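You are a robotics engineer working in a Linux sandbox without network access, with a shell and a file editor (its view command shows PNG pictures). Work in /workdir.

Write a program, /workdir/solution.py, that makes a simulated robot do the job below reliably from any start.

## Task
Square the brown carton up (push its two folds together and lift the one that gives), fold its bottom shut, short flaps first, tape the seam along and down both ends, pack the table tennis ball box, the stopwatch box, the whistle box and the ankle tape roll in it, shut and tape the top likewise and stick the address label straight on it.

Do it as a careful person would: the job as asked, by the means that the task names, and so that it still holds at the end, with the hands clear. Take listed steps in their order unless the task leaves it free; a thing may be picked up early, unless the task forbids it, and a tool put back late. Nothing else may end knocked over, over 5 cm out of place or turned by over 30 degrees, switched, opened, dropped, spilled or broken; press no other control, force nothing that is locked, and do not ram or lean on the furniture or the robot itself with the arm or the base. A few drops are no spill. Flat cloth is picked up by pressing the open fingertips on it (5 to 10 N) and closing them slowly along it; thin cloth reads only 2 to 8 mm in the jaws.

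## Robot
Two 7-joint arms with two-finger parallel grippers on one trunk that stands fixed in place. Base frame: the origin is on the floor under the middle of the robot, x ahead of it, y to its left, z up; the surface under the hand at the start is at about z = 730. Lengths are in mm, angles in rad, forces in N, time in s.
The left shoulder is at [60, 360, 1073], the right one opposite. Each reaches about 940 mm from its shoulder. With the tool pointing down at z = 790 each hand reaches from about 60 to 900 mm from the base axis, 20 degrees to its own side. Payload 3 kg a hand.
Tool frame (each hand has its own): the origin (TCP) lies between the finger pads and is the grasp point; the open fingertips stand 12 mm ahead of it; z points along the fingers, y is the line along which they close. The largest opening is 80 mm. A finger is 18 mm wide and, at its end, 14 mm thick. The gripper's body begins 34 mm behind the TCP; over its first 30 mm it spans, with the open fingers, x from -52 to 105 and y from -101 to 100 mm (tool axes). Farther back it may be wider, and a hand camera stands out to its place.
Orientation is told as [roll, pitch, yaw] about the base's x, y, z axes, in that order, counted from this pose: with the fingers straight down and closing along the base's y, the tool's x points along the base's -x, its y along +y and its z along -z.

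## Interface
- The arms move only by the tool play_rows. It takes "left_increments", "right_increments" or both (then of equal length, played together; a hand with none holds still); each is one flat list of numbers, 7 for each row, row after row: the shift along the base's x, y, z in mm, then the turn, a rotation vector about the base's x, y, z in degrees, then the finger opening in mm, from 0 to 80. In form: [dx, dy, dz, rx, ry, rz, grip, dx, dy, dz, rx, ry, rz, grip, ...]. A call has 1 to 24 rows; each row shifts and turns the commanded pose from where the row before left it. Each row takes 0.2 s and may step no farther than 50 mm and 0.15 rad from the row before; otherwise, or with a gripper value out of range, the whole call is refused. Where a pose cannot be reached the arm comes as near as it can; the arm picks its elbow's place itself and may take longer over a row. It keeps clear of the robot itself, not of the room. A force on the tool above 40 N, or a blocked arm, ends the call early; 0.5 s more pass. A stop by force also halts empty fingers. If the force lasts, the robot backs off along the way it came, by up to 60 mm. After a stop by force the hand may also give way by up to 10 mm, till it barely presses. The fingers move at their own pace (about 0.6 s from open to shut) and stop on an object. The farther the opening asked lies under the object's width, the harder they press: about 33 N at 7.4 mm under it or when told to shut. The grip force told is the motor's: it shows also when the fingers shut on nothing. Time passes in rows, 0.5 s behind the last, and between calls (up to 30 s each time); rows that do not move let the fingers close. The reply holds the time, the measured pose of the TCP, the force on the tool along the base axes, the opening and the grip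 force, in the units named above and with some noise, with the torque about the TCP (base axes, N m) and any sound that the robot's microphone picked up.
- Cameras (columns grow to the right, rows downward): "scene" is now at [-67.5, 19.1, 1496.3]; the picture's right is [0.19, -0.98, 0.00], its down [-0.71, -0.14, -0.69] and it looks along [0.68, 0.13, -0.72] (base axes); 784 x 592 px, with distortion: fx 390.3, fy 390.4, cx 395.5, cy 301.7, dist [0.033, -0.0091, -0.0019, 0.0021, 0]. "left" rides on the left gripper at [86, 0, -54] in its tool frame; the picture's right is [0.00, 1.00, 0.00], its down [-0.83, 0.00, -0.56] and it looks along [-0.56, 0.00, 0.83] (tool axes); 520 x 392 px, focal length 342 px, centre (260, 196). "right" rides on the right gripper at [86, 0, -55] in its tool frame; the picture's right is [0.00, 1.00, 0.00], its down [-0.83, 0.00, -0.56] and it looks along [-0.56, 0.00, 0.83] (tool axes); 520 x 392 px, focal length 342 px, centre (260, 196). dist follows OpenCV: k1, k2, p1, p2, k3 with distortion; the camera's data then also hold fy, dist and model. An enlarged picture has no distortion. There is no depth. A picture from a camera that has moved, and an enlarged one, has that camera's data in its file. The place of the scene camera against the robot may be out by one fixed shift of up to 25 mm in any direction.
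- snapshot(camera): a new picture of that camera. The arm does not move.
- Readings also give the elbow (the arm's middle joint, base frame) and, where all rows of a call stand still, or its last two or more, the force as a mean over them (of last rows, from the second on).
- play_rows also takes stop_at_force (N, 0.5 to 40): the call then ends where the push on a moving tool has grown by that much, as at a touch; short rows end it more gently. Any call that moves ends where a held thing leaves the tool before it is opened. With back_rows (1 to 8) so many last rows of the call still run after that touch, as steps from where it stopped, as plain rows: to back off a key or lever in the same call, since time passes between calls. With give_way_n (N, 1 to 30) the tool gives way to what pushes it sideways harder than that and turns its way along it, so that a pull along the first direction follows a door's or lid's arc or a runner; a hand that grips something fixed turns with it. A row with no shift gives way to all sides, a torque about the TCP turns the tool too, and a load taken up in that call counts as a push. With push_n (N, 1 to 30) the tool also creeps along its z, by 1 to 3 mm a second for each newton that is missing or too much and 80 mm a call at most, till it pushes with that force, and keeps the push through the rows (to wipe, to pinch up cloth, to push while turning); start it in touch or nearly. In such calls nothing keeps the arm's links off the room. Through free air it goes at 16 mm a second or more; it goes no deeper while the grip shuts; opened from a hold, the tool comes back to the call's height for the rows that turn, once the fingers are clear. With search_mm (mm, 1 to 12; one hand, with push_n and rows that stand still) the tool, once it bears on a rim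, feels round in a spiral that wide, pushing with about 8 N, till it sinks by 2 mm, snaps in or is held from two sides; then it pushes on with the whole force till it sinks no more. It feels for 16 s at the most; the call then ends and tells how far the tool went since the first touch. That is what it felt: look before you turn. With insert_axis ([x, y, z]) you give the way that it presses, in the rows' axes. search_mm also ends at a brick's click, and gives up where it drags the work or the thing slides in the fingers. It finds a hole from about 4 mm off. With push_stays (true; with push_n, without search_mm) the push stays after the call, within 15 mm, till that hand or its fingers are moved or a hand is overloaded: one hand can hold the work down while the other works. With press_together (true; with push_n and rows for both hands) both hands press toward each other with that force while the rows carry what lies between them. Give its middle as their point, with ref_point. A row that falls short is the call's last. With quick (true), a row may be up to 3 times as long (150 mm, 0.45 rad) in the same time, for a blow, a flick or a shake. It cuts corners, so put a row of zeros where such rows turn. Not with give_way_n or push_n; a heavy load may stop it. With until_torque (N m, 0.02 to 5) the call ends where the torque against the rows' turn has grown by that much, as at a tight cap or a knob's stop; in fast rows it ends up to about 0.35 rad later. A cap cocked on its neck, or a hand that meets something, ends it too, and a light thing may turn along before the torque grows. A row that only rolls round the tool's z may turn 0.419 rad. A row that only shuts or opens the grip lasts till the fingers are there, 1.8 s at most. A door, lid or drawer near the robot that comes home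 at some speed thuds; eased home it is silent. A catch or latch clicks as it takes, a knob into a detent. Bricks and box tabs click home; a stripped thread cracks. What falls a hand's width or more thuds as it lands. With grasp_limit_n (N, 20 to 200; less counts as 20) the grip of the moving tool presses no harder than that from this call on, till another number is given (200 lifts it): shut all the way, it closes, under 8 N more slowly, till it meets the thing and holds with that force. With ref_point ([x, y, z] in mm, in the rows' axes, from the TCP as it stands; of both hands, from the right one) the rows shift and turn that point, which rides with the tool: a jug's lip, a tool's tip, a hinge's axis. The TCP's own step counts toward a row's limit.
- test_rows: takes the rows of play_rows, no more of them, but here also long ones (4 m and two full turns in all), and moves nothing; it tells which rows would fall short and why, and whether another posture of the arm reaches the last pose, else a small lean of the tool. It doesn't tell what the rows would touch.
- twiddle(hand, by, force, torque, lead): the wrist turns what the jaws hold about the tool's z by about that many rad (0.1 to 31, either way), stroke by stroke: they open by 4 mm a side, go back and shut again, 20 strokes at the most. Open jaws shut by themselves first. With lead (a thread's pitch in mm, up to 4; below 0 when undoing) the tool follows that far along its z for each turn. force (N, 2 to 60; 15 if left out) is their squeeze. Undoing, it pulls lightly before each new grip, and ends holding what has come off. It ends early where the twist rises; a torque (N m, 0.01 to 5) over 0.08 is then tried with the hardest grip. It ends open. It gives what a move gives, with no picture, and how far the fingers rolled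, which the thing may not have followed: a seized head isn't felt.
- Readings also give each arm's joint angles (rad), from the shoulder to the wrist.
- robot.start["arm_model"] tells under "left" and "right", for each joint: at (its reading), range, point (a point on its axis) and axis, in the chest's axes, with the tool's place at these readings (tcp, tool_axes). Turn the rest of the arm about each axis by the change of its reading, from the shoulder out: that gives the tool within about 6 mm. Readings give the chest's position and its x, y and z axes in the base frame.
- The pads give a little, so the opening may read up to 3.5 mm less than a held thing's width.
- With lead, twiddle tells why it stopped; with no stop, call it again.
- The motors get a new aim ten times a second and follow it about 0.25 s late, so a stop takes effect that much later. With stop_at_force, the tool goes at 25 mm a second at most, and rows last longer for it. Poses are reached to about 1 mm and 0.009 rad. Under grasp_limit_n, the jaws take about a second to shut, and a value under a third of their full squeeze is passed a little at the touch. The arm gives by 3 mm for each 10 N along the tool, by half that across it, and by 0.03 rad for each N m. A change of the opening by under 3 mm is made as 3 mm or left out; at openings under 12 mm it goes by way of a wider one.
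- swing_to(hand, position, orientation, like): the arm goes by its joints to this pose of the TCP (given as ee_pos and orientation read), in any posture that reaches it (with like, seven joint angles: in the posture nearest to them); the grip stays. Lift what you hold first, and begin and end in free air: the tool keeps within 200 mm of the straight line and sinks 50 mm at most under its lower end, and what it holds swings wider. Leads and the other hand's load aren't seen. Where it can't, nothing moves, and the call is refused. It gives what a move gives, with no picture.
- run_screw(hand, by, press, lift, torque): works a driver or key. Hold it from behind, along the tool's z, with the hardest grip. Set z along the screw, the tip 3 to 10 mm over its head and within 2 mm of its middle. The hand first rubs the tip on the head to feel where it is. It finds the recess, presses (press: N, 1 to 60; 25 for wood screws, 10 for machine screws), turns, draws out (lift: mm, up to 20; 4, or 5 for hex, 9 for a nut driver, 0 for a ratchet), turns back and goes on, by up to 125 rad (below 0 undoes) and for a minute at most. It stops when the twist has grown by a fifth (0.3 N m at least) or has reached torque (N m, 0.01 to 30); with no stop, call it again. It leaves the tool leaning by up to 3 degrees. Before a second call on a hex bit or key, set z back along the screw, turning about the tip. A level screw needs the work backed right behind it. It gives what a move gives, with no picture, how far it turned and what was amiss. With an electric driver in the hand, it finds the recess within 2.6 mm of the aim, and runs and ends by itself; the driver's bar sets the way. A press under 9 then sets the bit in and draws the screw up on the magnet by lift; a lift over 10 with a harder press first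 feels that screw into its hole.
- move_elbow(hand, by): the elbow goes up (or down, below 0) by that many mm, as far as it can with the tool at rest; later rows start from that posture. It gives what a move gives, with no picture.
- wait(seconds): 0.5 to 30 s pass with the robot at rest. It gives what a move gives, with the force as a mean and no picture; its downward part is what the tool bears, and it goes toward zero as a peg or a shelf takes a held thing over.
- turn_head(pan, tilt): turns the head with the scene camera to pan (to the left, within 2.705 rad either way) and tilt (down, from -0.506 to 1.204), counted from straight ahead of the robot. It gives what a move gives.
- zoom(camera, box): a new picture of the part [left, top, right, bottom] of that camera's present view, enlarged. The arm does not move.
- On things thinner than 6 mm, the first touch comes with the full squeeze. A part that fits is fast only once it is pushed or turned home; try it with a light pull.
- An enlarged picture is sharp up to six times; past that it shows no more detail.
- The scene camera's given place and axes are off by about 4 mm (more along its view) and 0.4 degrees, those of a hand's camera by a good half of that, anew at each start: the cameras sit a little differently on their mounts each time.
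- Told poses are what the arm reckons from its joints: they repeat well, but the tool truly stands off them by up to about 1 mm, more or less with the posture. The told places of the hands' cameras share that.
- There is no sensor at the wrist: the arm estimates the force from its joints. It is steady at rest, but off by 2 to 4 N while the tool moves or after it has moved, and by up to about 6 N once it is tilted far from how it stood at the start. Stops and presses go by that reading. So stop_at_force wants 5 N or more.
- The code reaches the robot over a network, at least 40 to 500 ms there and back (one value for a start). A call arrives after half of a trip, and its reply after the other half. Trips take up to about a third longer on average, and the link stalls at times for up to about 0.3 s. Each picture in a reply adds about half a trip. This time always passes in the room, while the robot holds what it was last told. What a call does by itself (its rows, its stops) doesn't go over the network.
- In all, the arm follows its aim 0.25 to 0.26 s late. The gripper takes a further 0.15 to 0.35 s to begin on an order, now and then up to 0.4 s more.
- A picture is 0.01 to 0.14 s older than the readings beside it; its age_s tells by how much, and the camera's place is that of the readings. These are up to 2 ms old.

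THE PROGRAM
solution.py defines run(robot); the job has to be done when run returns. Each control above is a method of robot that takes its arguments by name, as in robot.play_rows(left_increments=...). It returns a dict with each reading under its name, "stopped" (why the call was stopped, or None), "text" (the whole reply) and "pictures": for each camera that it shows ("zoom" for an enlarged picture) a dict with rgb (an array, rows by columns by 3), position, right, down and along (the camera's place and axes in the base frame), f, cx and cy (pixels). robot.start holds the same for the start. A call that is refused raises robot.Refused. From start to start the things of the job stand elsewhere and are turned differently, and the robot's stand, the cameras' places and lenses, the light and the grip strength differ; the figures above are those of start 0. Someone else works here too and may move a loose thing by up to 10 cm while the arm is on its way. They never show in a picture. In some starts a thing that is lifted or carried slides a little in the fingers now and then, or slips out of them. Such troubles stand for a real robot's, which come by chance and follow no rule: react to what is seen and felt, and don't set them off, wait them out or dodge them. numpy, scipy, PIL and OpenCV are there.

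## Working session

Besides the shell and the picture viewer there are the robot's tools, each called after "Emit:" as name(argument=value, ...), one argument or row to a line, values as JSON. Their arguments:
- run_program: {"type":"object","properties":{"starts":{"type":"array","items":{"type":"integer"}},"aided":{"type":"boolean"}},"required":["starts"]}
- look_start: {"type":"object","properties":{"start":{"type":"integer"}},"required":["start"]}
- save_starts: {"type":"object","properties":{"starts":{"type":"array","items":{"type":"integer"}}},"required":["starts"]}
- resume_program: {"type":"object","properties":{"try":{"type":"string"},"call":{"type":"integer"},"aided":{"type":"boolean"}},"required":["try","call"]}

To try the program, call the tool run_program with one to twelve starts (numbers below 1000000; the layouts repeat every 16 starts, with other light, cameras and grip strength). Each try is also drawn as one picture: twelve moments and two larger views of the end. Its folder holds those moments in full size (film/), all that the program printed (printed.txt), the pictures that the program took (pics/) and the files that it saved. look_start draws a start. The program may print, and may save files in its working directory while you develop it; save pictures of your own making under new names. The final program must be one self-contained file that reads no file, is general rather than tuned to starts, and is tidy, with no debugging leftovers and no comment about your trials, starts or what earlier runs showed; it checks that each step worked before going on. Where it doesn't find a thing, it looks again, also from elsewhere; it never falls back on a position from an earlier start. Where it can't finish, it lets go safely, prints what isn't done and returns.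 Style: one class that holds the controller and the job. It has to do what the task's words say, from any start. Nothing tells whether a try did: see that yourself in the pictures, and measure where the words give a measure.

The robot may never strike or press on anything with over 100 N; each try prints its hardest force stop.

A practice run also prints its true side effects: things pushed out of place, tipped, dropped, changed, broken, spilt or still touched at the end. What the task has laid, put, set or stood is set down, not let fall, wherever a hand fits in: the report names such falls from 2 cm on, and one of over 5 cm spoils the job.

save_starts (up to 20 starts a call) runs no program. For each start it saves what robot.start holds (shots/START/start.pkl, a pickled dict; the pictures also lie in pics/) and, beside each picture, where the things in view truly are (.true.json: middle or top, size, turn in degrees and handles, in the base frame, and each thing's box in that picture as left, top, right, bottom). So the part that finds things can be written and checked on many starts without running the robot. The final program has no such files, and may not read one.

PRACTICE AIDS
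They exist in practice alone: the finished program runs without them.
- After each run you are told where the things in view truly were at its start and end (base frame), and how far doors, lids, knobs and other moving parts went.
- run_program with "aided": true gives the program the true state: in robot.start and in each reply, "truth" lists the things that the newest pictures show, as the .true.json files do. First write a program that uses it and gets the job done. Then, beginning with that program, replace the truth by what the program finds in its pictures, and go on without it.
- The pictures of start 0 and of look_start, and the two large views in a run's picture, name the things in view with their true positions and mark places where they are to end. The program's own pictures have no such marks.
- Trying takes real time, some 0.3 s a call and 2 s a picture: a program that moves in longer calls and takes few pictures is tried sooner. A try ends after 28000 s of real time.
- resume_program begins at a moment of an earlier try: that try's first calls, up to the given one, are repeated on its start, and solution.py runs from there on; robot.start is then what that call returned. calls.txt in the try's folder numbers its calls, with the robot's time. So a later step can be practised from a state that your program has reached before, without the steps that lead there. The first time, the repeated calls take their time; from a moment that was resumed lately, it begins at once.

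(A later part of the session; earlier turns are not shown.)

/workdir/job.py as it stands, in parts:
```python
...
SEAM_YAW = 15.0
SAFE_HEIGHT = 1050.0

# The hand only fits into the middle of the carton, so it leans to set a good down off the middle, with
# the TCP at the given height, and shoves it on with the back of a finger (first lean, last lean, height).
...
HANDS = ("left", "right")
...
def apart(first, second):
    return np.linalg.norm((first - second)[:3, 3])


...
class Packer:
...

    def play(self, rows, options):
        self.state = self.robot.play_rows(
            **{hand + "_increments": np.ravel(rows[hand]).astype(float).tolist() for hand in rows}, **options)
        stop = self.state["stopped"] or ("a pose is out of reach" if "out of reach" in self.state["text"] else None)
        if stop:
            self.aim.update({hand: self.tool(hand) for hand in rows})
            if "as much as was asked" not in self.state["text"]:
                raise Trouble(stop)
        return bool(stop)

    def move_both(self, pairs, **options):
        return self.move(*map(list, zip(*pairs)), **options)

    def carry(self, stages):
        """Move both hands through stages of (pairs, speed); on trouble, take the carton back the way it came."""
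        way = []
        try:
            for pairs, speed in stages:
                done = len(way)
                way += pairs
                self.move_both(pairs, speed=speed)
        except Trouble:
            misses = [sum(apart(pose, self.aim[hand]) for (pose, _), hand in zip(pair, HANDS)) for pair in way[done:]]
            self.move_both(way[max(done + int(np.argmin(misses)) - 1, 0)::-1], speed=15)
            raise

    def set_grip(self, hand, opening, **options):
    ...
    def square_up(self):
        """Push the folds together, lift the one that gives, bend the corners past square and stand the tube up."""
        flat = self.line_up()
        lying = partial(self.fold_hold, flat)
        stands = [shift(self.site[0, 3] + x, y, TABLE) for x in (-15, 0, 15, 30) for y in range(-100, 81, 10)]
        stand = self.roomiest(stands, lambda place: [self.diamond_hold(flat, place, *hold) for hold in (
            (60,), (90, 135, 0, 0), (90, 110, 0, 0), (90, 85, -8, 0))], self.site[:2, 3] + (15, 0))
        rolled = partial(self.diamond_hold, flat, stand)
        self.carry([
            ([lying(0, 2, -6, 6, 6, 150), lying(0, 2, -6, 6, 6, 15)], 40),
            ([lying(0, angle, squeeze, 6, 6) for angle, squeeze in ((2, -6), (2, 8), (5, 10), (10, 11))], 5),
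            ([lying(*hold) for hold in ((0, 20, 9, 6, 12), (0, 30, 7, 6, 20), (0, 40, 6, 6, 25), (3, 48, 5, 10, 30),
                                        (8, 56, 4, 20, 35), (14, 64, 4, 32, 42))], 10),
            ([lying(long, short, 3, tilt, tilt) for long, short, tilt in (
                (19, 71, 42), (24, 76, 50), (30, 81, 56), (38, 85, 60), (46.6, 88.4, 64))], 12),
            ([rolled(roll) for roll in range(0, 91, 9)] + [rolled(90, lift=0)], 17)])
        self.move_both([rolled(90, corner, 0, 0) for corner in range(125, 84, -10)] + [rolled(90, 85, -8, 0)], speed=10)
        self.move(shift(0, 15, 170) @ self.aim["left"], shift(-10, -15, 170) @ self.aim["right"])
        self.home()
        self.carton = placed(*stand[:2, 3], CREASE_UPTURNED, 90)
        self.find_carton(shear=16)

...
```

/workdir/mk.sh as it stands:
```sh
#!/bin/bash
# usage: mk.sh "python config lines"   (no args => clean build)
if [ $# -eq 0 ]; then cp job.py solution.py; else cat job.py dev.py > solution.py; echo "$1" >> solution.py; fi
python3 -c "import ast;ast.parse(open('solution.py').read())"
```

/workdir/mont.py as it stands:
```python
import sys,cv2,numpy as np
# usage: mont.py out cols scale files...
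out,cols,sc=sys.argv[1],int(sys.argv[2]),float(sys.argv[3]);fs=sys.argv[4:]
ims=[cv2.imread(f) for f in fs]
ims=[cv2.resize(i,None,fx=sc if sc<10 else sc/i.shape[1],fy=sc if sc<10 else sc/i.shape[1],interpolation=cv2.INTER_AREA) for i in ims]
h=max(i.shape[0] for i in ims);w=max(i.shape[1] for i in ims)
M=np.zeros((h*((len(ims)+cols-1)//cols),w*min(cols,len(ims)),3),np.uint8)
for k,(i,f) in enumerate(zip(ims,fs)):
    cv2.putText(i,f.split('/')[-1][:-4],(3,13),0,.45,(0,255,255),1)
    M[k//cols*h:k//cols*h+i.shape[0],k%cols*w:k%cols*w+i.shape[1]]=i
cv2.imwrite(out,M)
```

```bash
cd /workdir && grep -n "elbow" base.py; cat o.sh; cat runs/042*/out.txt | cut -c1-200; sed -n 1,60p kin.py
```

```text
76:            if not quiet or np.linalg.norm(e)>4 or a>2: print(h[0].upper(),p.round(0),'e',e.round(1),round(a,1),'F',s.last[h+'_force'],'w',s.last[h+'_gripper_width'],*(('ey',round(s.last[h+'_elbow'][1]),np.round(s.last[h+'_joint angles'],1)) if v>20 else ()))
130:        if b.last['left_elbow'][1]>420:b.took(b.r.move_elbow(hand='left',by=100))
#!/bin/bash
# usage: o.sh [n last zooms] [cols] [width]
d=$(ls -d runs/* | tail -1); echo $d $(tail -1 $d/calls.txt); cut -c1-170 $d/out.txt
python3 mont.py v/m.png ${2:-2} ${3:-500} $(ls $d/pics/*zoom.png | tail -${1:-4})
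== look the table over c0 t0.0 real0
    L home:488 c2 (434,416,1050) e (-0.3,0.1,0.0) F (-3,1,0) w 80.0 ey 342 q (-0.2,-0.5,0.0,2.6,0.0,1.0,-0.2) 
    L calibrate:539 c7 (470,170,999) e (0.3,-0.1,-0.7) F (-2,-1,2) w 80.0 ey 385 q (0.7,-0.2,-0.4,2.6,1.0,0.8,-2.1) 
    R calibrate:539 c7 (470,-170,1000) e (0.2,0.1,-0.2) F (-2,-1,1) w 80.0 ey -388 q (0.7,-0.2,-0.5,2.6,1.0,0.8,-2.1) 
    L calibrate:539 c10 (639,110,890) e (-0.8,-0.2,0.0) F (-1,-1,2) w 80.0 ey 261 q (0.6,0.6,-0.4,2.0,1.5,1.1,-2.9) 
    R calibrate:539 c10 (639,-110,890) e (-0.6,0.2,-0.1) F (-3,-2,2) w 80.0 ey -261 q (0.6,0.6,-0.4,2.0,1.5,1.1,-2.9) 
    L home:488 c13 (640,110,1049) e (-0.5,0.1,-0.7) F (-1,-2,2) w 80.0 ey 298 q (0.7,0.3,-0.5,2.0,1.2,1.2,-2.6) 
    R home:488 c14 (639,-110,1049) e (-1.0,0.0,-0.6) F (-2,-2,2) w 80.0 ey -299 q (0.7,0.3,-0.5,2.0,1.2,1.2,-2.6) 
  P tape gun (514,-373,3) s0.75 err (-0.9,0.4,0.2)
  P address label (734,257,2) s0.84 err (2.2,1.8,0.2) z804.0 t0
  P table tennis ball box (533,424,3) s0.70 err (2.2,2.4,0.0) z740.0 t0
  P stopwatch box (582,346,3) s0.67 err (2.3,2.3,-0.1) z740.0 t0
  P whistle box (472,346,3) s0.76 err (1.6,1.8,-0.2) z740.0 t0
  P ankle tape roll (505,273,0) s0.72 err (1.0,1.7,-3.0) z740.0 t0
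  PLAN (580,-20,15) front 408.0 room ['(57,40)', '(92,75)', '(86,80)', '(73,61)', '(90,72)', '(80,60)', '(41,23)']
== square the carton up c30 t34.4 real35
  PLAN (572,-2,-90) front 408.0 room ['(10,21)', '(10,43)']
  P flat carton (569,-57,-92) s0.47 err (-0.3,2.4,0.2)
    L drag:695 c33 (569,52,765) e (-1.1,0.2,-0.4) F (-2,0,2) w 0.0 ey 267 q (0.3,0.7,0.2,2.0,-0.3,0.5,-0.8) 
    R drag:695 c33 (567,-164,764) e (0.0,0.3,-0.6) F (-0,-0,1) w 0.0 ey -302 q (0.2,0.6,0.1,2.2,-0.2,0.4,-1.0) 
    L drag:696 c34 (570,52,753) e (-0.5,1.1,7.9) F (-7,6,19) w 0.0 ey 265 q (0.3,0.7,0.2,2.0,-0.3,0.5,-0.8) 
    R drag:696 c34 (567,-164,755) e (-0.3,0.3,10.1) F (-9,-4,24) w 0.0 ey -300 q (0.2,0.6,0.1,2.2,-0.2,0.4,-1.0) 
    L drag:697 c35 (572,104,753) e (1.4,-2.5,7.7) F (-1,-5,16) w 0.0 ey 288 q (0.2,0.7,0.2,2.1,-0.3,0.4,-0.9) 
    R drag:697 c35 (577,-113,755) e (2.9,-3.3,9.8) F (-3,-10,24) w 0.0 ey -278 q (0.3,0.6,0.1,2.1,-0.2,0.4,-1.0) 
    L drag:698 c36 (570,107,899) e (-0.7,1.0,-0.7) F (-0,-0,1) w 0.0 ey 312 q (0.1,0.3,0.4,2.1,-0.2,0.7,-1.0) 
    R drag:698 c36 (573,-110,900) e (-0.3,-0.2,-0.2) F (-1,1,-0) w 0.0 ey -305 q (0.2,0.3,0.3,2.1,-0.1,0.7,-1.0) 
    L home:488 c37 (570,106,1050) e (-0.8,0.4,0.2) F (-2,1,2) w 0.0 ey 320 q (0.1,0.1,0.4,2.0,-0.0,1.0,-1.1) 
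    R home:488 c38 (574,-110,1050) e (-0.2,0.2,-0.5) F (1,-1,1) w 0.0 ey -318 q (0.2,0.1,0.3,2.0,-0.0,1.0,-1.1) 
  P flat carton (573,-3,-90) s0.46 err (-1.4,1.7,-0.1)
  PLAN (595,-20,0) front 408.0 room ['(82,100)', '(30,40)', '(40,39)', '(25,33)']
    L square_up:730 c43 (554,203,760) e (0.4,-0.1,1.0) F (-2,0,1) w 26.0 ey 314 q (0.1,0.5,0.1,2.3,0.1,0.3,-1.4) 
    R square_up:730 c43 (552,-209,764) e (-0.0,-0.1,-0.2) F (-2,0,2) w 26.0 ey -316 q (0.1,0.5,0.1,2.3,0.1,0.3,-1.4) 
    L square_up:730 c44 (554,196,744) e (0.8,11.1,-1.0) F (-1,25,1) w 26.0 ey 306 q (0.2,0.6,0.1,2.3,0.1,0.3,-1.4) 
    R square_up:730 c44 (553,-200,770) e (0.7,-9.9,-0.6) F (0,-22,4) w 26.0 ey -311 q (0.2,0.5,0.1,2.3,0.1,0.3,-1.4) 
    L square_up:730 c45 (554,155,794) e (1.3,5.7,1.4) F (-3,11,1) w 26.2 ey 417 q (-0.5,0.6,0.8,2.3,0.5,0.3,-1.9) 
    R square_up:730 c45 (554,-158,881) e (1.5,-3.0,2.5) F (-2,-9,8) w 25.9 ey -395 q (-0.5,0.4,0.8,2.3,0.9,0.6,-2.2) 
  ! c46 the left forearm leant on something, up to 57 N | stopped in row 4 (left hand): the arm was blocked (forearm on something outside); cp is now the measured one
    L square_up:730 c46 (554,144,810) e (0.0,0.0,0.0) F (-2,2,-1) w 26.2 ey 468 q (-0.7,0.8,1.0,2.3,0.5,0.3,-2.0) 
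    R square_up:730 c46 (554,-145,889) e (0.0,0.0,0.0) F (-1,-4,3) w 26.0 ey -393 q (-0.5,0.4,0.8,2.3,1.0,0.6,-2.2) 
  ! c47 the left forearm leant on something, up to 9 N
    L square_up:730 c48 (553,203,894) e (-0.0,-0.4,0.7) F (-1,1,1) w 26.0 ey 330 q (0.1,0.2,0.2,2.4,0.1,0.6,-1.4) 
    R square_up:730 c48 (552,-208,900) e (0.3,1.1,0.1) F (-2,0,-0) w 26.0 ey -332 q (0.1,0.2,0.2,2.4,0.1,0.6,-1.4) 
  X move:1125 < move_both:465 < carry:474 < square_up:730
  T (570,-2,779,90) t 0 lw=5
Could not square the carton up: stopped in row 4 (left hand): the arm was blocked (forearm on something outside); the commanded pose is now the measured one
    L let_go:515 c50 (553,203,894) e (-0.0,-0.5,0.7) F (-1,1,2) w 26.0 ey 330 q (0.1,0.2,0.2,2.4,0.1,0.6,-1.4) 
    L home:488 c51 (553,203,1051) e (-0.2,-0.2,1.2) F (0,2,2) w 26.0 ey 340 q (0.1,-0.1,0.2,2.2,0.1,1.0,-1.4) 
    R let_go:515 c53 (552,-208,899) e (0.2,1.1,-0.1) F (-2,1,0) w 26.0 ey -332 q (0.1,0.2,0.2,2.4,0.1,0.6,-1.4) 
    R home:488 c54 (552,-208,1050) e (-0.1,0.7,0.4) F (1,-1,0) w 26.0 ey -341 q (0.1,-0.1,0.2,2.2,0.1,1.0,-1.4) 
== square the carton up c55 t87.7 real93
  PLAN (572,-2,-90) front 408.0 room ['(10,21)', '(10,43)']
  P flat carton (578,-0,-89) s0.42 err (-1.9,8.1,0.6)
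  PLAN (595,-20,0) front 408.0 room ['(81,100)', '(30,40)', '(40,39)', '(25,33)']
    L square_up:730 c58 (556,204,759) e (0.1,-1.2,0.2) F (-4,1,2) w 26.0 ey 315 q (0.1,0.5,0.1,2.3,0.1,0.3,-1.4) 
    R square_up:730 c58 (560,-206,763) e (-0.1,0.2,-1.4) F (-0,1,2) w 26.0 ey -315 q (0.2,0.5,0.1,2.3,0.1,0.3,-1.4) 
    L square_up:730 c59 (556,197,744) e (0.5,9.7,-0.9) F (-3,26,2) w 26.2 ey 307 q (0.2,0.6,0.1,2.3,0.1,0.3,-1.4) 
    R square_up:730 c59 (562,-198,771) e (1.4,-9.6,0.6) F (0,-23,5) w 26.2 ey -311 q (0.2,0.5,0.1,2.3,0.1,0.3,-1.4) 
    L square_up:730 c60 (556,151,794) e (-0.3,-0.3,0.8) F (-1,2,3) w 26.0 ey 417 q (-0.5,0.7,0.8,2.3,0.5,0.2,-1.8) 
    R square_up:730 c60 (560,-152,878) e (0.4,0.5,-0.7) F (-0,-2,-0) w 26.0 ey -398 q (-0.5,0.4,0.8,2.3,0.9,0.6,-2.1) 
  ! c61 the left forearm leant on something, up to 31 N | stopped in row 4 (left hand): the arm was blocked (forearm on something outside); cp is now the measured one
    L square_up:730 c61 (556,138,812) e (0.0,0.0,0.0) F (-1,0,2) w 26.0 ey 456 q (-0.6,0.7,0.9,2.3,0.6,0.3,-2.1) 
    R square_up:730 c61 (560,-139,886) e (0.0,0.0,0.0) F (-1,-2,2) w 26.0 ey -396 q (-0.5,0.4,0.8,2.3,0.9,0.6,-2.1) 
    L square_up:730 c63 (556,206,894) e (0.4,0.1,0.4) F (-1,-1,0) w 26.0 ey 327 q (0.2,0.2,0.1,2.4,0.1,0.6,-1.4) 
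    R square_up:730 c63 (560,-206,900) e (-0.3,0.2,0.1) F (-0,-0,2) w 26.0 ey -332 q (0.1,0.2,0.2,2.3,0.1,0.6,-1.4) 
  X move:1125 < move_both:465 < carry:474 < square_up:730
  T (562,46,779,85) t 0 lw=2
Could not square the carton up: stopped in row 4 (left hand): the arm was blocked (forearm on something outside); the commanded pose is now the measured one
    L let_go:515 c65 (556,206,894) e (0.6,0.1,0.3) F (-1,-1,0) w 26.0 ey 327 q (0.2,0.2,0.1,2.4,0.1,0.6,-1.4) 
    L home:488 c66 (557,206,1050) e (0.8,0.1,-0.2) F (-2,2,2) w 26.0 ey 342 q (0.2,-0.1,0.1,2.2,0.1,1.0,-1.4) 
    R let_go:515 c68 (560,-206,900) e (-0.1,0.2,0.1) F (-1,-0,2) w 26.0 ey -332 q (0.1,0.2,0.2,2.3,0.1,0.6,-1.4) 
    R home:488 c69 (561,-206,1051) e (0.3,0.2,0.8) F (-1,0,0) w 26.0 ey -340 q (0.1,-0.1,0.2,2.2,0.1,1.0,-1.4) 
STOP
END t123.1 real132
import numpy as np
from scipy.spatial.transform import Rotation as Rot
class Arm:
    def __init__(s,m,chest=(0,0,1073.)):
        s.at=np.array(m['at']);s.rng=np.array(m['range']);s.pt=np.array(m['point'])+chest
        s.ax=np.array(m['axis']);s.ax/=np.linalg.norm(s.ax,axis=1)[:,None]
        s.tcp=np.array(m['tcp'])+chest;s.R0=Rot.from_matrix(np.array(m['tool_axes']).T).as_matrix()
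    def fk(s,q):
        Rs=Rot.from_rotvec(s.ax*(q-s.at)[:,None]).as_matrix();R=np.eye(3);t=np.zeros(3);P=np.zeros((7,3));A=P.copy()
        for i in range(7):
            P[i]=R@s.pt[i]+t;A[i]=R@s.ax[i];R=R@Rs[i];t=P[i]-R@s.pt[i]
        return R@s.tcp+t,R@s.R0,P,A
    def jac(s,q,p1,R1):
        p,R,P,A=s.fk(q)
        return np.vstack([np.cross(A,p-P).T/1000,A.T]),np.r_[(p1-p)/1000,Rot.from_matrix(R1@R.T).as_rotvec()]
    def ik(s,q,p,R,n=30):
        q=np.array(q,float)
        for i in range(n):
            J,e=s.jac(q,p,R)
            if np.abs(e).max()<1e-4:return q,True
            d=J.T@np.linalg.solve(J@J.T+1e-5*np.eye(6),e);d*=min(1,.3/np.abs(d).max())
            q=np.clip(q+d,*s.rng.T)
        return q,False
```

```bash
cd /workdir && python3 - <<'E'
s=open('job.py').read()
s=s.replace('''    def play(self, rows, options):
        self.state''','''    def play(self, rows, options):
        if "left" in rows and self.state["left_elbow"][1] > max(ELBOW_LIMIT, self.state["left_ee_pos"][1]):
            self.robot.move_elbow(hand="left", by=100)
        self.state''')
s=s.replace('''SAFE_HEIGHT = 1050.0
''','''SAFE_HEIGHT = 1050.0
ELBOW_LIMIT = 365.0  # Farther out, the left elbow is raised to keep it off the wall.
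''')
s=s.replace('''            for pairs, speed in stages:
                done = len(way)
                way += pairs
                self.move_both(pairs, speed=speed)
        except Trouble:
            misses = [sum(apart(pose, self.aim[hand]) for (pose, _), hand in zip(pair, HANDS)) for pair in way[done:]]
            self.move_both(way[max(done + int(np.argmin(misses)) - 1, 0)::-1], speed=15)
            raise
''','''            for pairs, speed in stages:
                done = len(way)
                way += pairs
                self.move_both(pairs, speed=speed)
        except Trouble:
            misses = [sum(apart(pose, self.aim[hand]) for (pose, _), hand in zip(pair, HANDS)) for pair in way[done:]]
            self.move_both(way[max(done + int(np.argmin(misses)) - 1, 0)::-1], speed=15)
            raise
''')
s=s.replace('''            ([lying(*hold) for hold in ((0, 20, 9, 6, 12), (0, 30, 7, 6, 20), (0, 40, 6, 6, 25), (3, 48, 5, 10, 30),
                                        (8, 56, 4, 20, 35), (14, 64, 4, 32, 42))], 10),
            ([lying(long, short, 3, tilt, tilt) for long, short, tilt in (
                (19, 71, 42), (24, 76, 50), (30, 81, 56), (38, 85, 60), (46.6, 88.4, 64))], 12),
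''','''            ([lying(0, 20, 9, 6, 12), lying(0, 30, 7, 6, 20), lying(0, 40, 6, 6, 25), lying(3, 48, 5, 10, 30)], 10),
            *(([lying(*hold)], 10) for hold in ((8, 56, 4, 20, 35), (14, 64, 4, 32, 42), (19, 71, 3, 42, 42))),
            ([lying(24, 76, 3, 50, 50), lying(30, 81, 3, 56, 56)], 12),
            ([lying(38, 85, 3, 60, 60), lying(46.6, 88.4, 3, 64, 64)], 12),
''')
open('job.py','w').write(s)
E
./mk.sh "UNTIL='tape the bottom';FAILS=0"
```

```text
(no output)
```

Emit:
run_program(
  starts=[16,18,20,23,28,31],
  aided=true,
)

```text
start 16: the program ran to its end; ended at 136 s after 78 calls; force stops 0; side effects: none; picture: runs/043_start16/film.png
truly, at the start (base frame, mm): table tennis ball box middle [531.0, 422.0, 761.0], turned 3.0 degrees; brown carton inside top [525.0, 24.0, 813.0], turned -92.0 degrees; stopwatch box middle [580.0, 345.0, 755.0], turned 3.0 degrees; whistle box middle [470.0, 344.0, 754.0], turned 3.0 degrees; ankle tape roll middle [504.0, 272.0, 759.0], turned 3.0 degrees; address label middle [732.0, 255.0, 805.0], turned -88.0 degrees; brown carton back bottom flap middle [473.0, -134.0, 741.0], turned to 0.0 degrees (shut 90.0, open 0.0); brown carton back wall middle [564.0, -137.0, 741.0], turned to 178.0 degrees (shut 90.0, open 0.0); brown carton front bottom flap middle [478.0, 26.0, 732.0], turned to 0.0 degrees (shut 90.0, open 0.0); brown carton right bottom flap middle [476.0, -165.0, 735.0], turned to -0.0 degrees (shut 90.0, open 0.0); brown carton left bottom flap middle [483.0, 56.0, 738.0], turned to 0.0 degrees (shut 90.0, open 0.0); gear board middle [535.0, 347.0, 735.0], turned 3.0 degrees; brown carton left wall middle [570.0, 53.0, 738.0], turned to 2.0 degrees (shut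 90.0, open 0.0); brown carton back top flap middle [655.0, -140.0, 741.0], turned to 0.0 degrees (shut 90.0, open 0.0); brown carton front top flap middle [661.0, 20.0, 732.0], turned to 0.0 degrees (shut 90.0, open 0.0); brown carton left top flap middle [658.0, 50.0, 738.0], turned to 0.0 degrees (shut 90.0, open 0.0)
truly, at the end (base frame, mm): brown carton middle [553.0, 58.0, 861.0], turned -165.0 degrees; table tennis ball box middle [531.0, 422.0, 761.0], turned 3.0 degrees; brown carton inside top [574.0, -21.0, 906.0], turned -165.0 degrees; stopwatch box middle [580.0, 345.0, 755.0], turned 3.0 degrees; whistle box middle [470.0, 344.0, 754.0], turned 3.0 degrees; ankle tape roll middle [504.0, 272.0, 759.0], turned 3.0 degrees; address label middle [732.0, 255.0, 805.0], turned -88.0 degrees; brown carton back bottom flap middle [606.0, -97.0, 953.0], turned to 0.0 degrees (shut 90.0, open 0.0); brown carton right bottom flap middle [472.0, -49.0, 949.0], turned to -0.0 degrees (shut 90.0, open 0.0); brown carton front bottom flap middle [553.0, 58.0, 953.0], turned to -0.1 degrees (shut 90.0, open 0.0); gear board middle [535.0, 347.0, 735.0], turned 3.0 degrees; brown carton back wall middle [606.0, -97.0, 861.0], turned to 86.0 degrees (shut 90.0, open 0.0); brown carton right wall middle [472.0, -49.0, 861.0], turned to 94.0 degrees (shut 90.0, open 0.0); red tape gun middle [607.0, -352.0, 769.0], turned 3.0 degrees; tape gun board middle [614.0, -357.0, 735.0], turned -87.0 degrees; brown carton right top flap middle [471.0, -49.0, 774.0], turned to -0.6 degrees (shut 90.0, open 0.0)
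truly, parts that move: brown carton back bottom flap turns from 90 (shut) to 0 (open) degrees: 0 at the start, 0 to 0.1 on the way, 0 at the end; brown carton back wall turns from 90 (shut) to 0 (open) degrees: 178 at the start, 45 to 178 on the way, 86 at the end; brown carton front bottom flap turns from 90 (shut) to 0 (open) degrees: 0 at the start, -0.1 to 0.1 on the way, -0.1 at the end; brown carton right bottom flap turns from 90 (shut) to 0 (open) degrees: -0 at the start, -0 to -0 on the way, -0 at the end; brown carton left bottom flap turns from 90 (shut) to 0 (open) degrees: 0 at the start, 0 to 0 on the way, 0 at the end; brown carton left wall turns from 90 (shut) to 0 (open) degrees: 2 at the start, 2 to 135 on the way, 94 at the end; brown carton back top flap turns from 90 (shut) to 0 (open) degrees: 0 at the start, 0 to 0.2 on the way, 0.2 at the end; brown carton front top flap turns from 90 (shut) to 0 (open) degrees: 0 at the start, 0 to 1.4 on the way, 1.2 at the end

start 18: the program ran to its end; ended at 180 s after 94 calls; force stops 0; side effects: none; picture: runs/043_start18/film.png
truly, at the start (base frame, mm): brown carton middle [566.0, -69.0, 732.0], turned 17.0 degrees; table tennis ball box middle [550.0, 274.0, 761.0], turned -175.0 degrees; brown carton inside top [579.0, -111.0, 813.0], turned 17.0 degrees; stopwatch box middle [498.0, 350.0, 755.0], turned -175.0 degrees; whistle box middle [608.0, 355.0, 754.0], turned -175.0 degrees; ankle tape roll middle [571.0, 426.0, 759.0], turned -175.0 degrees; address label middle [735.0, 213.0, 805.0], turned -68.0 degrees; gear board middle [543.0, 349.0, 735.0], turned -175.0 degrees; brown carton left wall middle [537.0, -78.0, 738.0], turned to 2.0 degrees (shut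 90.0, open 0.0); brown carton left bottom flap middle [563.0, -161.0, 738.0], turned to 0.0 degrees (shut 90.0, open 0.0); brown carton front bottom flap middle [593.0, -156.0, 732.0], turned to 0.0 degrees (shut 90.0, open 0.0); brown carton left top flap middle [511.0, 6.0, 738.0], turned to 0.0 degrees (shut 90.0, open 0.0); blue plug middle [713.0, 404.0, 737.0], turned 90.0 degrees; blue plug middle [713.0, 436.0, 737.0], turned 90.0 degrees; brown carton front top flap middle [539.0, 19.0, 732.0], turned to 0.0 degrees (shut 90.0, open 0.0); yellow plug middle [713.0, 464.0, 737.0], turned 90.0 degrees
truly, at the end (base frame, mm): brown carton middle [557.0, 58.0, 861.0], turned -165.0 degrees; table tennis ball box middle [550.0, 274.0, 761.0], turned -175.0 degrees; brown carton inside top [578.0, -21.0, 906.0], turned -165.0 degrees; stopwatch box middle [498.0, 350.0, 755.0], turned -175.0 degrees; whistle box middle [608.0, 355.0, 754.0], turned -175.0 degrees; ankle tape roll middle [571.0, 426.0, 759.0], turned -175.0 degrees; address label middle [735.0, 213.0, 805.0], turned -68.0 degrees; brown carton back bottom flap middle [605.0, -99.0, 953.0], turned to -0.2 degrees (shut 90.0, open 0.0); brown carton right bottom flap middle [473.0, -49.0, 949.0], turned to -0.0 degrees (shut 90.0, open 0.0); brown carton front bottom flap middle [557.0, 58.0, 953.0], turned to -0.1 degrees (shut 90.0, open 0.0); brown carton back wall middle [605.0, -99.0, 861.0], turned to 87.9 degrees (shut 90.0, open 0.0); brown carton right wall middle [473.0, -49.0, 861.0], turned to 92.1 degrees (shut 90.0, open 0.0); gear board middle [543.0, 349.0, 735.0], turned -175.0 degrees; red tape gun middle [617.0, -356.0, 769.0], turned -8.0 degrees; tape gun board middle [623.0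, -362.0, 735.0], turned -98.0 degrees; brown carton right top flap middle [473.0, -49.0, 774.0], turned to -0.0 degrees (shut 90.0, open 0.0)
truly, parts that move: brown carton left wall turns from 90 (shut) to 0 (open) degrees: 2 at the start, 2 to 135 on the way, 92.1 at the end; brown carton left bottom flap turns from 90 (shut) to 0 (open) degrees: 0 at the start, 0 to 0 on the way, 0 at the end; brown carton front bottom flap turns from 90 (shut) to 0 (open) degrees: 0 at the start, -0.3 to 0.1 on the way, -0.1 at the end; brown carton left top flap turns from 90 (shut) to 0 (open) degrees: 0 at the start, 0 to 0.4 on the way, 0.3 at the end; brown carton front top flap turns from 90 (shut) to 0 (open) degrees: 0 at the start, 0 to 0.2 on the way, 0.2 at the end; brown carton back wall turns from 90 (shut) to 0 (open) degrees: 178 at the start, 45 to 178 on the way, 87.9 at the end; brown carton back bottom flap turns from 90 (shut) to 0 (open) degrees: 0 at the start, -0.5 to 0.6 on the way, -0.2 at the end; brown carton back top flap turns from 90 (shut) to 0 (open) degrees: 0 at the start, 0 to 0.7 on the way, 0.7 at the end

start 20: the program ran to its end; ended at 54 s after 43 calls; force stops 1, the hardest at 61 N; side effects: none; picture: runs/043_start20/film.png
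truly, at the start (base frame, mm): table tennis ball box middle [324.0, 408.0, 761.0], turned 85.0 degrees; brown carton inside top [365.0, 136.0, 813.0], turned -94.0 degrees; stopwatch box middle [408.0, 445.0, 755.0], turned 85.0 degrees; whistle box middle [393.0, 336.0, 754.0], turned 85.0 degrees; ankle tape roll middle [469.0, 359.0, 759.0], turned 85.0 degrees; address label middle [589.0, 260.0, 805.0], turned -70.0 degrees; gear board middle [399.0, 401.0, 735.0], turned 85.0 degrees; yellow plug middle [563.0, 514.0, 737.0], turned 90.0 degrees; blue plug middle [563.0, 486.0, 737.0], turned 90.0 degrees; yellow plug middle [563.0, 546.0, 737.0], turned 90.0 degrees; red plug middle [563.0, 574.0, 737.0], turned 90.0 degrees; blue plug middle [563.0, 454.0, 737.0], turned 90.0 degrees; red plug middle [563.0, 606.0, 737.0], turned 90.0 degrees; brown carton left top flap middle [499.0, 158.0, 738.0], turned to 0.0 degrees (shut 90.0, open 0.0); brown carton front top flap middle [501.0, 127.0, 732.0], turned to 0.0 degrees (shut 90.0, open 0.0); brown carton back top flap middle [491.0, -32.0, 741.0], turned to 0.0 degrees (shut 90.0, open 0.0)
truly, at the end (base frame, mm): brown carton middle [407.0, 133.0, 732.0], turned -92.0 degrees; table tennis ball box middle [324.0, 408.0, 761.0], turned 85.0 degrees; brown carton inside top [362.0, 134.0, 813.0], turned -92.0 degrees; stopwatch box middle [408.0, 445.0, 755.0], turned 85.0 degrees; whistle box middle [393.0, 336.0, 754.0], turned 85.0 degrees; ankle tape roll middle [469.0, 359.0, 759.0], turned 85.0 degrees; address label middle [589.0, 260.0, 805.0], turned -70.0 degrees; red tape gun middle [471.0, -337.0, 769.0], turned 4.0 degrees; tape gun board middle [478.0, -341.0, 735.0], turned -86.0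 degrees; gear board middle [399.0, 401.0, 735.0], turned 85.0 degrees; label feeder middle [613.0, 269.0, 767.0], turned -70.0 degrees; brown carton left wall middle [408.0, 163.0, 738.0], turned to 2.0 degrees (shut 90.0, open 0.0); brown carton left top flap middle [495.0, 160.0, 738.0], turned to 0.0 degrees (shut 90.0, open 0.0); blue plug middle [563.0, 454.0, 737.0], turned 90.0 degrees; blue plug middle [563.0, 486.0, 737.0], turned 90.0 degrees; brown carton left bottom flap middle [321.0, 166.0, 738.0], turned to 0.0 degrees (shut 90.0, open 0.0)
truly, parts that move: brown carton left top flap turns from 90 (shut) to 0 (open) degrees: 0 at the start, 0 to 0 on the way, 0 at the end; brown carton front top flap turns from 90 (shut) to 0 (open) degrees: 0 at the start, 0 to 0 on the way, 0 at the end; brown carton back top flap turns from 90 (shut) to 0 (open) degrees: 0 at the start, 0 to 0 on the way, 0 at the end; brown carton left wall turns from 90 (shut) to 0 (open) degrees: 2 at the start, 2 to 2 on the way, 2 at the end; brown carton back wall turns from 90 (shut) to 0 (open) degrees: 178 at the start, 178 to 178 on the way, 178 at the end; brown carton left bottom flap turns from 90 (shut) to 0 (open) degrees: 0 at the start, 0 to 0 on the way, 0 at the end; brown carton front bottom flap turns from 90 (shut) to 0 (open) degrees: 0 at the start, 0 to 0 on the way, 0 at the end; brown carton back bottom flap turns from 90 (shut) to 0 (open) degrees: 0 at the start, 0 to 0 on the way, 0 at the end

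start 23: the program ran to its end; ended at 114 s after 75 calls; force stops 0; side effects: none; picture: runs/043_start23/film.png
truly, at the start (base frame, mm): brown carton middle [535.0, 53.0, 732.0], turned -80.0 degrees; table tennis ball box middle [518.0, 294.0, 761.0], turned -95.0 degrees; brown carton inside top [491.0, 46.0, 813.0], turned -80.0 degrees; stopwatch box middle [435.0, 256.0, 755.0], turned -95.0 degrees; whistle box middle [449.0, 365.0, 754.0], turned -95.0 degrees; ankle tape roll middle [373.0, 342.0, 759.0], turned -95.0 degrees; address label middle [671.0, 261.0, 805.0], turned -90.0 degrees; brown carton back bottom flap middle [472.0, -120.0, 741.0], turned to 0.0 degrees (shut 90.0, open 0.0); brown carton back wall middle [562.0, -104.0, 741.0], turned to 178.0 degrees (shut 90.0, open 0.0); brown carton front bottom flap middle [445.0, 37.0, 732.0], turned to 0.0 degrees (shut 90.0, open 0.0); brown carton left bottom flap middle [443.0, 68.0, 738.0], turned to 0.0 degrees (shut 90.0, open 0.0); brown carton left wall middle [529.0, 83.0, 738.0], turned to 2.0 degrees (shut 90.0, open 0.0); brown carton back top flap middle [652.0, -88.0, 741.0], turned to 0.0 degrees (shut 90.0, open 0.0); brown carton front top flap middle [625.0, 69.0, 732.0], turned to 0.0 degrees (shut 90.0, open 0.0); brown carton left top flap middle [615.0, 98.0, 738.0], turned to 0.0 degrees (shut 90.0, open 0.0); blue plug middle [613.0, 454.0, 737.0], turned 90.0 degrees
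truly, at the end (base frame, mm): brown carton middle [555.0, 59.0, 861.0], turned -165.0 degrees; table tennis ball box middle [518.0, 294.0, 761.0], turned -95.0 degrees; brown carton inside top [577.0, -20.0, 906.0], turned -165.0 degrees; stopwatch box middle [435.0, 256.0, 755.0], turned -95.0 degrees; whistle box middle [449.0, 365.0, 754.0], turned -95.0 degrees; ankle tape roll middle [373.0, 342.0, 759.0], turned -95.0 degrees; address label middle [671.0, 261.0, 805.0], turned -90.0 degrees; brown carton back bottom flap middle [606.0, -97.0, 953.0], turned to -0.2 degrees (shut 90.0, open 0.0); brown carton right bottom flap middle [473.0, -48.0, 949.0], turned to -0.0 degrees (shut 90.0, open 0.0); brown carton front bottom flap middle [555.0, 59.0, 953.0], turned to -0.3 degrees (shut 90.0, open 0.0); red tape gun middle [511.0, -327.0, 769.0], turned 2.0 degrees; gear board middle [443.0, 300.0, 735.0], turned -95.0 degrees; tape gun board middle [517.0, -333.0, 735.0], turned -88.0 degrees; brown carton back wall middle [606.0, -97.0, 861.0], turned to 87.1 degrees (shut 90.0, open 0.0); brown carton right wall middle [473.0, -48.0, 861.0], turned to 92.9 degrees (shut 90.0, open 0.0); blue plug middle [613.0, 454.0, 737.0], turned 90.0 degrees
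truly, parts that move: brown carton back bottom flap turns from 90 (shut) to 0 (open) degrees: 0 at the start, -0.2 to 0 on the way, -0.2 at the end; brown carton back wall turns from 90 (shut) to 0 (open) degrees: 178 at the start, 45 to 178 on the way, 87.1 at the end; brown carton front bottom flap turns from 90 (shut) to 0 (open) degrees: 0 at the start, -0.3 to 0 on the way, -0.3 at the end; brown carton left bottom flap turns from 90 (shut) to 0 (open) degrees: 0 at the start, 0 to 0 on the way, 0 at the end; brown carton left wall turns from 90 (shut) to 0 (open) degrees: 2 at the start, 2 to 135 on the way, 92.9 at the end; brown carton back top flap turns from 90 (shut) to 0 (open) degrees: 0 at the start, -0.1 to 0 on the way, -0.1 at the end; brown carton front top flap turns from 90 (shut) to 0 (open) degrees: 0 at the start, 0 to 0.6 on the way, 0.6 at the end; brown carton left top flap turns from 90 (shut) to 0 (open) degrees: 0 at the start, 0 to 0 on the way, -0 at the end

start 28: the program ran to its end; ended at 121 s after 65 calls; force stops 0; side effects: none; picture: runs/043_start28/film.png
truly, at the start (base frame, mm): brown carton middle [673.0, 5.0, 732.0], turned -99.0 degrees; table tennis ball box middle [733.0, 260.0, 761.0], turned -90.0 degrees; brown carton inside top [629.0, 12.0, 813.0], turned -99.0 degrees; stopwatch box middle [653.0, 215.0, 755.0], turned -90.0 degrees; whistle box middle [658.0, 325.0, 754.0], turned -90.0 degrees; ankle tape roll middle [584.0, 295.0, 759.0], turned -90.0 degrees; address label middle [842.0, 264.0, 805.0], turned -96.0 degrees; brown carton back bottom flap middle [559.0, -139.0, 741.0], turned to 0.0 degrees (shut 90.0, open 0.0); brown carton right bottom flap middle [558.0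, -169.0, 735.0], turned to -0.0 degrees (shut 90.0, open 0.0); brown carton back wall middle [649.0, -153.0, 741.0], turned to 178.0 degrees (shut 90.0, open 0.0); brown carton back top flap middle [740.0, -166.0, 741.0], turned to 0.0 degrees (shut 90.0, open 0.0); brown carton front bottom flap middle [583.0, 19.0, 732.0], turned to 0.0 degrees (shut 90.0, open 0.0); brown carton left bottom flap middle [591.0, 48.0, 738.0], turned to 0.0 degrees (shut 90.0, open 0.0); brown carton left wall middle [678.0, 35.0, 738.0], turned to 2.0 degrees (shut 90.0, open 0.0); red tape gun middle [717.0, -372.0, 769.0], turned -9.0 degrees; brown carton front top flap middle [763.0, -8.0, 732.0], turned to 0.0 degrees (shut 90.0, open 0.0)
truly, at the end (base frame, mm): brown carton middle [586.0, 14.0, 861.0], turned -144.0 degrees; table tennis ball box middle [733.0, 260.0, 761.0], turned -90.0 degrees; brown carton inside top [634.0, -53.0, 906.0], turned -144.0 degrees; stopwatch box middle [653.0, 215.0, 755.0], turned -90.0 degrees; whistle box middle [658.0, 325.0, 754.0], turned -90.0 degrees; ankle tape roll middle [584.0, 295.0, 759.0], turned -90.0 degrees; address label middle [842.0, 264.0, 805.0], turned -96.0 degrees; brown carton right bottom flap middle [552.0, -110.0, 949.0], turned to -0.0 degrees (shut 90.0, open 0.0); brown carton right wall middle [552.0, -110.0, 861.0], turned to 98.8 degrees (shut 90.0, open 0.0); brown carton back bottom flap middle [700.0, -104.0, 953.0], turned to 0.0 degrees (shut 90.0, open 0.0); brown carton front bottom flap middle [586.0, 14.0, 953.0], turned to 0.1 degrees (shut 90.0, open 0.0); brown carton right top flap middle [552.0, -111.0, 774.0], turned to -1.1 degrees (shut 90.0, open 0.0); brown carton back wall middle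 [700.0, -104.0, 861.0], turned to 81.2 degrees (shut 90.0, open 0.0); gear board middle [658.0, 260.0, 735.0], turned -90.0 degrees; red tape gun middle [717.0, -372.0, 769.0], turned -9.0 degrees; brown carton left bottom flap middle [734.0, 20.0, 949.0], turned to 0.0 degrees (shut 90.0, open 0.0)
truly, parts that move: brown carton back bottom flap turns from 90 (shut) to 0 (open) degrees: 0 at the start, 0 to 0 on the way, 0 at the end; brown carton right bottom flap turns from 90 (shut) to 0 (open) degrees: -0 at the start, -0 to -0 on the way, -0 at the end; brown carton back wall turns from 90 (shut) to 0 (open) degrees: 178 at the start, 45 to 178 on the way, 81.2 at the end; brown carton back top flap turns from 90 (shut) to 0 (open) degrees: 0 at the start, 0 to 0.1 on the way, 0.1 at the end; brown carton front bottom flap turns from 90 (shut) to 0 (open) degrees: 0 at the start, 0 to 0.1 on the way, 0.1 at the end; brown carton left bottom flap turns from 90 (shut) to 0 (open) degrees: 0 at the start, 0 to 0 on the way, 0 at the end; brown carton left wall turns from 90 (shut) to 0 (open) degrees: 2 at the start, 2 to 135 on the way, 98.8 at the end; brown carton front top flap turns from 90 (shut) to 0 (open) degrees: 0 at the start, 0 to 1.2 on the way, 1.2 at the end

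start 31: the program ran to its end; ended at 56 s after 43 calls; force stops 1, the hardest at 51 N; side effects: none; picture: runs/043_start31/film.png
truly, at the start (base frame, mm): table tennis ball box middle [465.0, 288.0, 761.0], turned -90.0 degrees; brown carton inside top [414.0, 56.0, 813.0], turned -90.0 degrees; stopwatch box middle [385.0, 243.0, 755.0], turned -90.0 degrees; whistle box middle [390.0, 353.0, 754.0], turned -90.0 degrees; ankle tape roll middle [316.0, 322.0, 759.0], turned -90.0 degrees; address label middle [608.0, 295.0, 805.0], turned -75.0 degrees; brown carton back wall middle [458.0, -104.0, 741.0], turned to 178.0 degrees (shut 90.0, open 0.0); brown carton back top flap middle [549.0, -104.0, 741.0], turned to 0.0 degrees (shut 90.0, open 0.0); brown carton back bottom flap middle [367.0, -104.0, 741.0], turned to 0.0 degrees (shut 90.0, open 0.0); brown carton left wall middle [458.0, 86.0, 738.0], turned to 2.0 degrees (shut 90.0, open 0.0); brown carton front top flap middle [550.0, 55.0, 732.0], turned to 0.0 degrees (shut 90.0, open 0.0); blue plug middle [563.0, 454.0, 737.0], turned 90.0 degrees; blue plug middle [563.0, 486.0, 737.0], turned 90.0 degrees; brown carton left top flap middle [546.0, 86.0, 738.0], turned to 0.0 degrees (shut 90.0, open 0.0); yellow plug middle [563.0, 514.0, 737.0], turned 90.0 degrees; brown carton front bottom flap middle [367.0, 56.0, 732.0], turned to 0.0 degrees (shut 90.0, open 0.0)
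truly, at the end (base frame, mm): brown carton middle [458.0, 56.0, 732.0], turned -90.0 degrees; table tennis ball box middle [465.0, 288.0, 761.0], turned -90.0 degrees; brown carton inside top [414.0, 56.0, 813.0], turned -90.0 degrees; stopwatch box middle [385.0, 243.0, 755.0], turned -90.0 degrees; whistle box middle [390.0, 353.0, 754.0], turned -90.0 degrees; ankle tape roll middle [316.0, 322.0, 759.0], turned -90.0 degrees; address label middle [608.0, 295.0, 805.0], turned -75.0 degrees; red tape gun middle [466.0, -298.0, 769.0], turned -3.0 degrees; tape gun board middle [472.0, -304.0, 735.0], turned -93.0 degrees; gear board middle [390.0, 288.0, 735.0], turned -90.0 degrees; label feeder middle [633.0, 302.0, 767.0], turned -75.0 degrees; blue plug middle [563.0, 454.0, 737.0], turned 90.0 degrees; blue plug middle [563.0, 486.0, 737.0], turned 90.0 degrees; brown carton right wall middle [459.0, -134.0, 735.0], turned to 2.0 degrees (shut 90.0, open 0.0); brown carton right bottom flap middle [371.0, -134.0, 735.0], turned to -0.0 degrees (shut 90.0, open 0.0); brown carton back wall middle [459.0, -104.0, 741.0], turned to 178.0 degrees (shut 90.0, open 0.0)
truly, parts that move: brown carton back wall turns from 90 (shut) to 0 (open) degrees: 178 at the start, 178 to 178 on the way, 178 at the end; brown carton back top flap turns from 90 (shut) to 0 (open) degrees: 0 at the start, 0 to 0 on the way, 0 at the end; brown carton back bottom flap turns from 90 (shut) to 0 (open) degrees: 0 at the start, 0 to 0.2 on the way, 0.2 at the end; brown carton left wall turns from 90 (shut) to 0 (open) degrees: 2 at the start, 2 to 2 on the way, 2 at the end; brown carton front top flap turns from 90 (shut) to 0 (open) degrees: 0 at the start, 0 to 0 on the way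, 0 at the end; brown carton left top flap turns from 90 (shut) to 0 (open) degrees: 0 at the start, 0 to 0 on the way, 0 at the end; brown carton front bottom flap turns from 90 (shut) to 0 (open) degrees: 0 at the start, 0 to 0 on the way, 0 at the end; brown carton left bottom flap turns from 90 (shut) to 0 (open) degrees: 0 at the start, 0 to 0 on the way, 0 at the end
```

```bash
cd /workdir && cat > s.sh <<'E'
#!/bin/bash
# summary of a run number: s.sh 043 [grep-regex]
for d in runs/$1_*; do echo "## $d"; grep -E "${2:-^(==|  !|  X|Could|Not|The c|Trace|  P carton|  T |  PLAN|END)}" $d/out.txt | cut -c1-${3:-150}; done
E
chmod +x s.sh; ./s.sh 043 '^(  !|  X|Could|Not|Trace|  P carton|  PLAN)'; grep -B6 -m1 '  X' runs/043_start20/out.txt; grep -B6 -m1 '  X' runs/043_start31/out.txt
```

```text
## runs/043_start16
  ! c11 left hand out of reach, approached as far as the arm can: row 1
  PLAN (580,-20,15) front 408.0 room ['(57,40)', '(92,75)', '(85,80)', '(73,61)', '(90,72)', '(80,60)', '(41,24)']
  PLAN (584,2,-90) front 408.0 room ['(11,11)', '(12,41)']
  PLAN (595,-20,0) front 408.0 room ['(80,100)', '(30,40)', '(40,39)', '(25,33)']
  ! c50 left hand out of reach, approached as far as the arm can: row 1
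  ! c55 left hand out of reach, approached as far as the arm can: row 1
  P carton c62 s0.50 (558,-42,54) err (0.2,-0.5,0.1) shear -9.4/-9.1 [0, 0, 0, 0] WIDE
  P carton c64 s0.50 (558,-42,54) err (0.2,-0.5,0.1) shear -9.4/-9.1 [0, 0, 0, 0] 
  P carton c75 s0.21 (694,72,51) err (133.8,58.5,35.8) shear -0.6/-3.9 [0, 0, 0, 0] WIDE
  X bring_to_site:751
Could not set the carton straight for its bottom: the carton is not to be seen standing as it should
## runs/043_start18
  ! c10 left hand out of reach, approached as far as the arm can: row 1
  PLAN (580,-20,15) front 408.0 room ['(54,42)', '(89,77)', '(88,81)', '(75,61)', '(86,72)', '(80,63)', '(38,26)']
  PLAN (548,10,-90) front 408.0 room ['(7,36)', '(6,70)']
  PLAN (595,-20,0) front 408.0 room ['(82,100)', '(31,40)', '(46,39)', '(28,39)']
  ! c58 left hand out of reach, approached as far as the arm can: row 1
  ! c60 left hand out of reach, approached as far as the arm can: row 1
  ! c62 left hand out of reach, approached as far as the arm can: row 1
  ! c64 left hand out of reach, approached as far as the arm can: row 1
  P carton c71 s0.58 (583,-19,87) err (4.4,-0.2,-0.6) shear -3.2/None [0, 0, 0, 0] 
  P carton c73 s0.58 (583,-19,87) err (4.6,-0.2,-0.6) shear -3.3/None [0, 0, 0, 0] 
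  P carton c84 s0.30 (638,-29,106) err (52.6,-23.2,-88.7) shear 9.1/-2.0 [0, 0, 0, 0] WIDE
  X 
Could not set the carton straight for its bottom: the fingers missed a long flap
## runs/043_start20
  ! c11 left hand out of reach, approached as far as the arm can: row 1
  PLAN (556,-52,15) front 256.0 room ['(29,14)', '(66,39)', '(67,70)', '(63,29)', '(99,36)', '(91,43)', '(17,25)']
  PLAN (432,-14,-90) front 256.0 room ['(17,13)', '(28,43)']
  ! c36 stopped in row 3 (right hand): passed its limit at 61 N (the readings are from after the stop); cp is now the measured one
  X move:1128 < move_both:468 < drag:699 < line_up:679 < square_up:727
Could not square the carton up: stopped in row 3 (right hand): the force on the tool passed its limit at 61 N (the readings are from after the stop); 
## runs/043_start23
  ! c10 left hand out of reach, approached as far as the arm can: row 1
  PLAN (580,-20,15) front 306.0 room ['(21,29)', '(57,49)', '(71,78)', '(58,37)', '(76,42)', '(77,48)', '(29,25)']
  PLAN (446,-26,-90) front 306.0 room ['(8,7)', '(16,48)']
  PLAN (595,-30,0) front 306.0 room ['(84,87)', '(30,39)', '(30,39)', '(23,39)']
  ! c49 left hand out of reach, approached as far as the arm can: row 1
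  ! c54 left hand out of reach, approached as far as the arm can: row 1
  P carton c59 s0.55 (583,-29,85) err (8.1,0.8,0.4) shear -5.5/None [0, 0, 0, 0] 
  P carton c61 s0.54 (583,-29,86) err (7.9,0.8,0.6) shear -5.3/None [0, 0, 0, 0] 
  P carton c72 s0.24 (632,-12,108) err (51.4,-7.0,-87.0) shear -1.1/-3.1 [0, 0, 0, 0] WIDE
  X bring_to_site:751
Could not set the carton straight for its bottom: the carton is not to be seen standing as it should
## runs/043_start28
  ! c10 left hand out of reach, approached as far as the arm can: row 1
  PLAN (650,-44,15) front 508.0 room ['(15,43)', '(84,76)', '(72,81)', '(58,61)', '(93,73)', '(93,68)', '(38,27)']
  PLAN (696,-62,-90) front 508.0 room ['(6,7)', '(17,37)']
  PLAN (635,-60,0) front 508.0 room ['(100,98)', '(33,40)', '(17,39)', '(39,17)']
  ! c49 left hand out of reach, approached as far as the arm can: row 1
  ! c54 left hand out of reach, approached as far as the arm can: row 1
  ! c56 left hand out of reach, approached as far as the arm can: row 1
  P carton c62 s0.25 (542,-189,71) err (-166.4,-56.8,34.6) shear 1.3/-8.0 [0, 0, 0, 0] WIDE
  X square_up:745
Could not square the carton up: the carton is not to be seen standing as it should
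## runs/043_start31
  ! c11 left hand out of reach, approached as far as the arm can: row 1
  PLAN (558,-20,15) front 258.0 room ['(22,18)', '(67,39)', '(75,70)', '(54,31)', '(75,36)', '(73,43)', '(29,27)']
  PLAN (398,-22,-90) front 258.0 room ['(-4,-4)', '(16,48)']
  ! c36 stopped in row 3 (right hand): passed its limit at 51 N (the readings are from after the stop); cp is now the measured one
  X move:1128 < move_both:468 < drag:699 < line_up:679 < square_up:727
Could not square the carton up: stopped in row 3 (right hand): the force on the tool passed its limit at 51 N (the readings are from after the stop); 
  P flat carton (405,54,-93) s0.44 err (-0.6,0.1,0.6)
    L drag:698 c35 (408,162,765) e (-0.2,0.6,-0.2) F (-1,0,-1) w 0.0 ey 282 q (0.4,0.3,0.1,2.7,-0.2,0.1,-0.9) 
    R drag:698 c35 (401,-54,766) e (-0.3,0.5,0.5) F (0,0,1) w 0.0 ey -252 q (0.5,0.4,0.2,2.5,-0.3,0.2,-0.6) 
  ! c36 stopped in row 3 (right hand): passed its limit at 61 N (the readings are from after the stop); cp is now the measured one
    L drag:699 c36 (408,163,753) e (0.0,0.0,0.0) F (-1,0,0) w 0.0 ey 276 q (0.4,0.4,0.0,2.7,-0.2,0.1,-0.9) 
    R drag:699 c36 (401,-54,755) e (0.0,0.0,0.0) F (1,1,2) w 0.0 ey -247 q (0.5,0.5,0.2,2.5,-0.4,0.2,-0.5) 
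  X move:1128 < move_both:468 < drag:699 < line_up:679 < square_up:727
  P flat carton (459,-25,-90) s0.47 err (0.9,0.8,-0.1)
    L drag:698 c35 (459,83,765) e (-0.2,-0.4,0.2) F (-1,1,0) w 0.0 ey 265 q (0.4,0.5,0.2,2.4,-0.3,0.3,-0.8) 
    R drag:698 c35 (459,-133,764) e (0.0,0.3,-0.5) F (0,1,3) w 0.0 ey -279 q (0.4,0.4,0.1,2.5,-0.2,0.2,-0.9) 
  ! c36 stopped in row 3 (right hand): passed its limit at 51 N (the readings are from after the stop); cp is now the measured one
    L drag:699 c36 (458,83,754) e (0.0,0.0,0.0) F (-2,0,-1) w 0.0 ey 261 q (0.4,0.5,0.2,2.4,-0.3,0.3,-0.8) 
    R drag:699 c36 (458,-133,755) e (0.0,0.0,0.0) F (-1,2,0) w 9.9 ey -275 q (0.4,0.5,0.1,2.5,-0.2,0.2,-0.9) 
  X move:1128 < move_both:468 < drag:699 < line_up:679 < square_up:727
```

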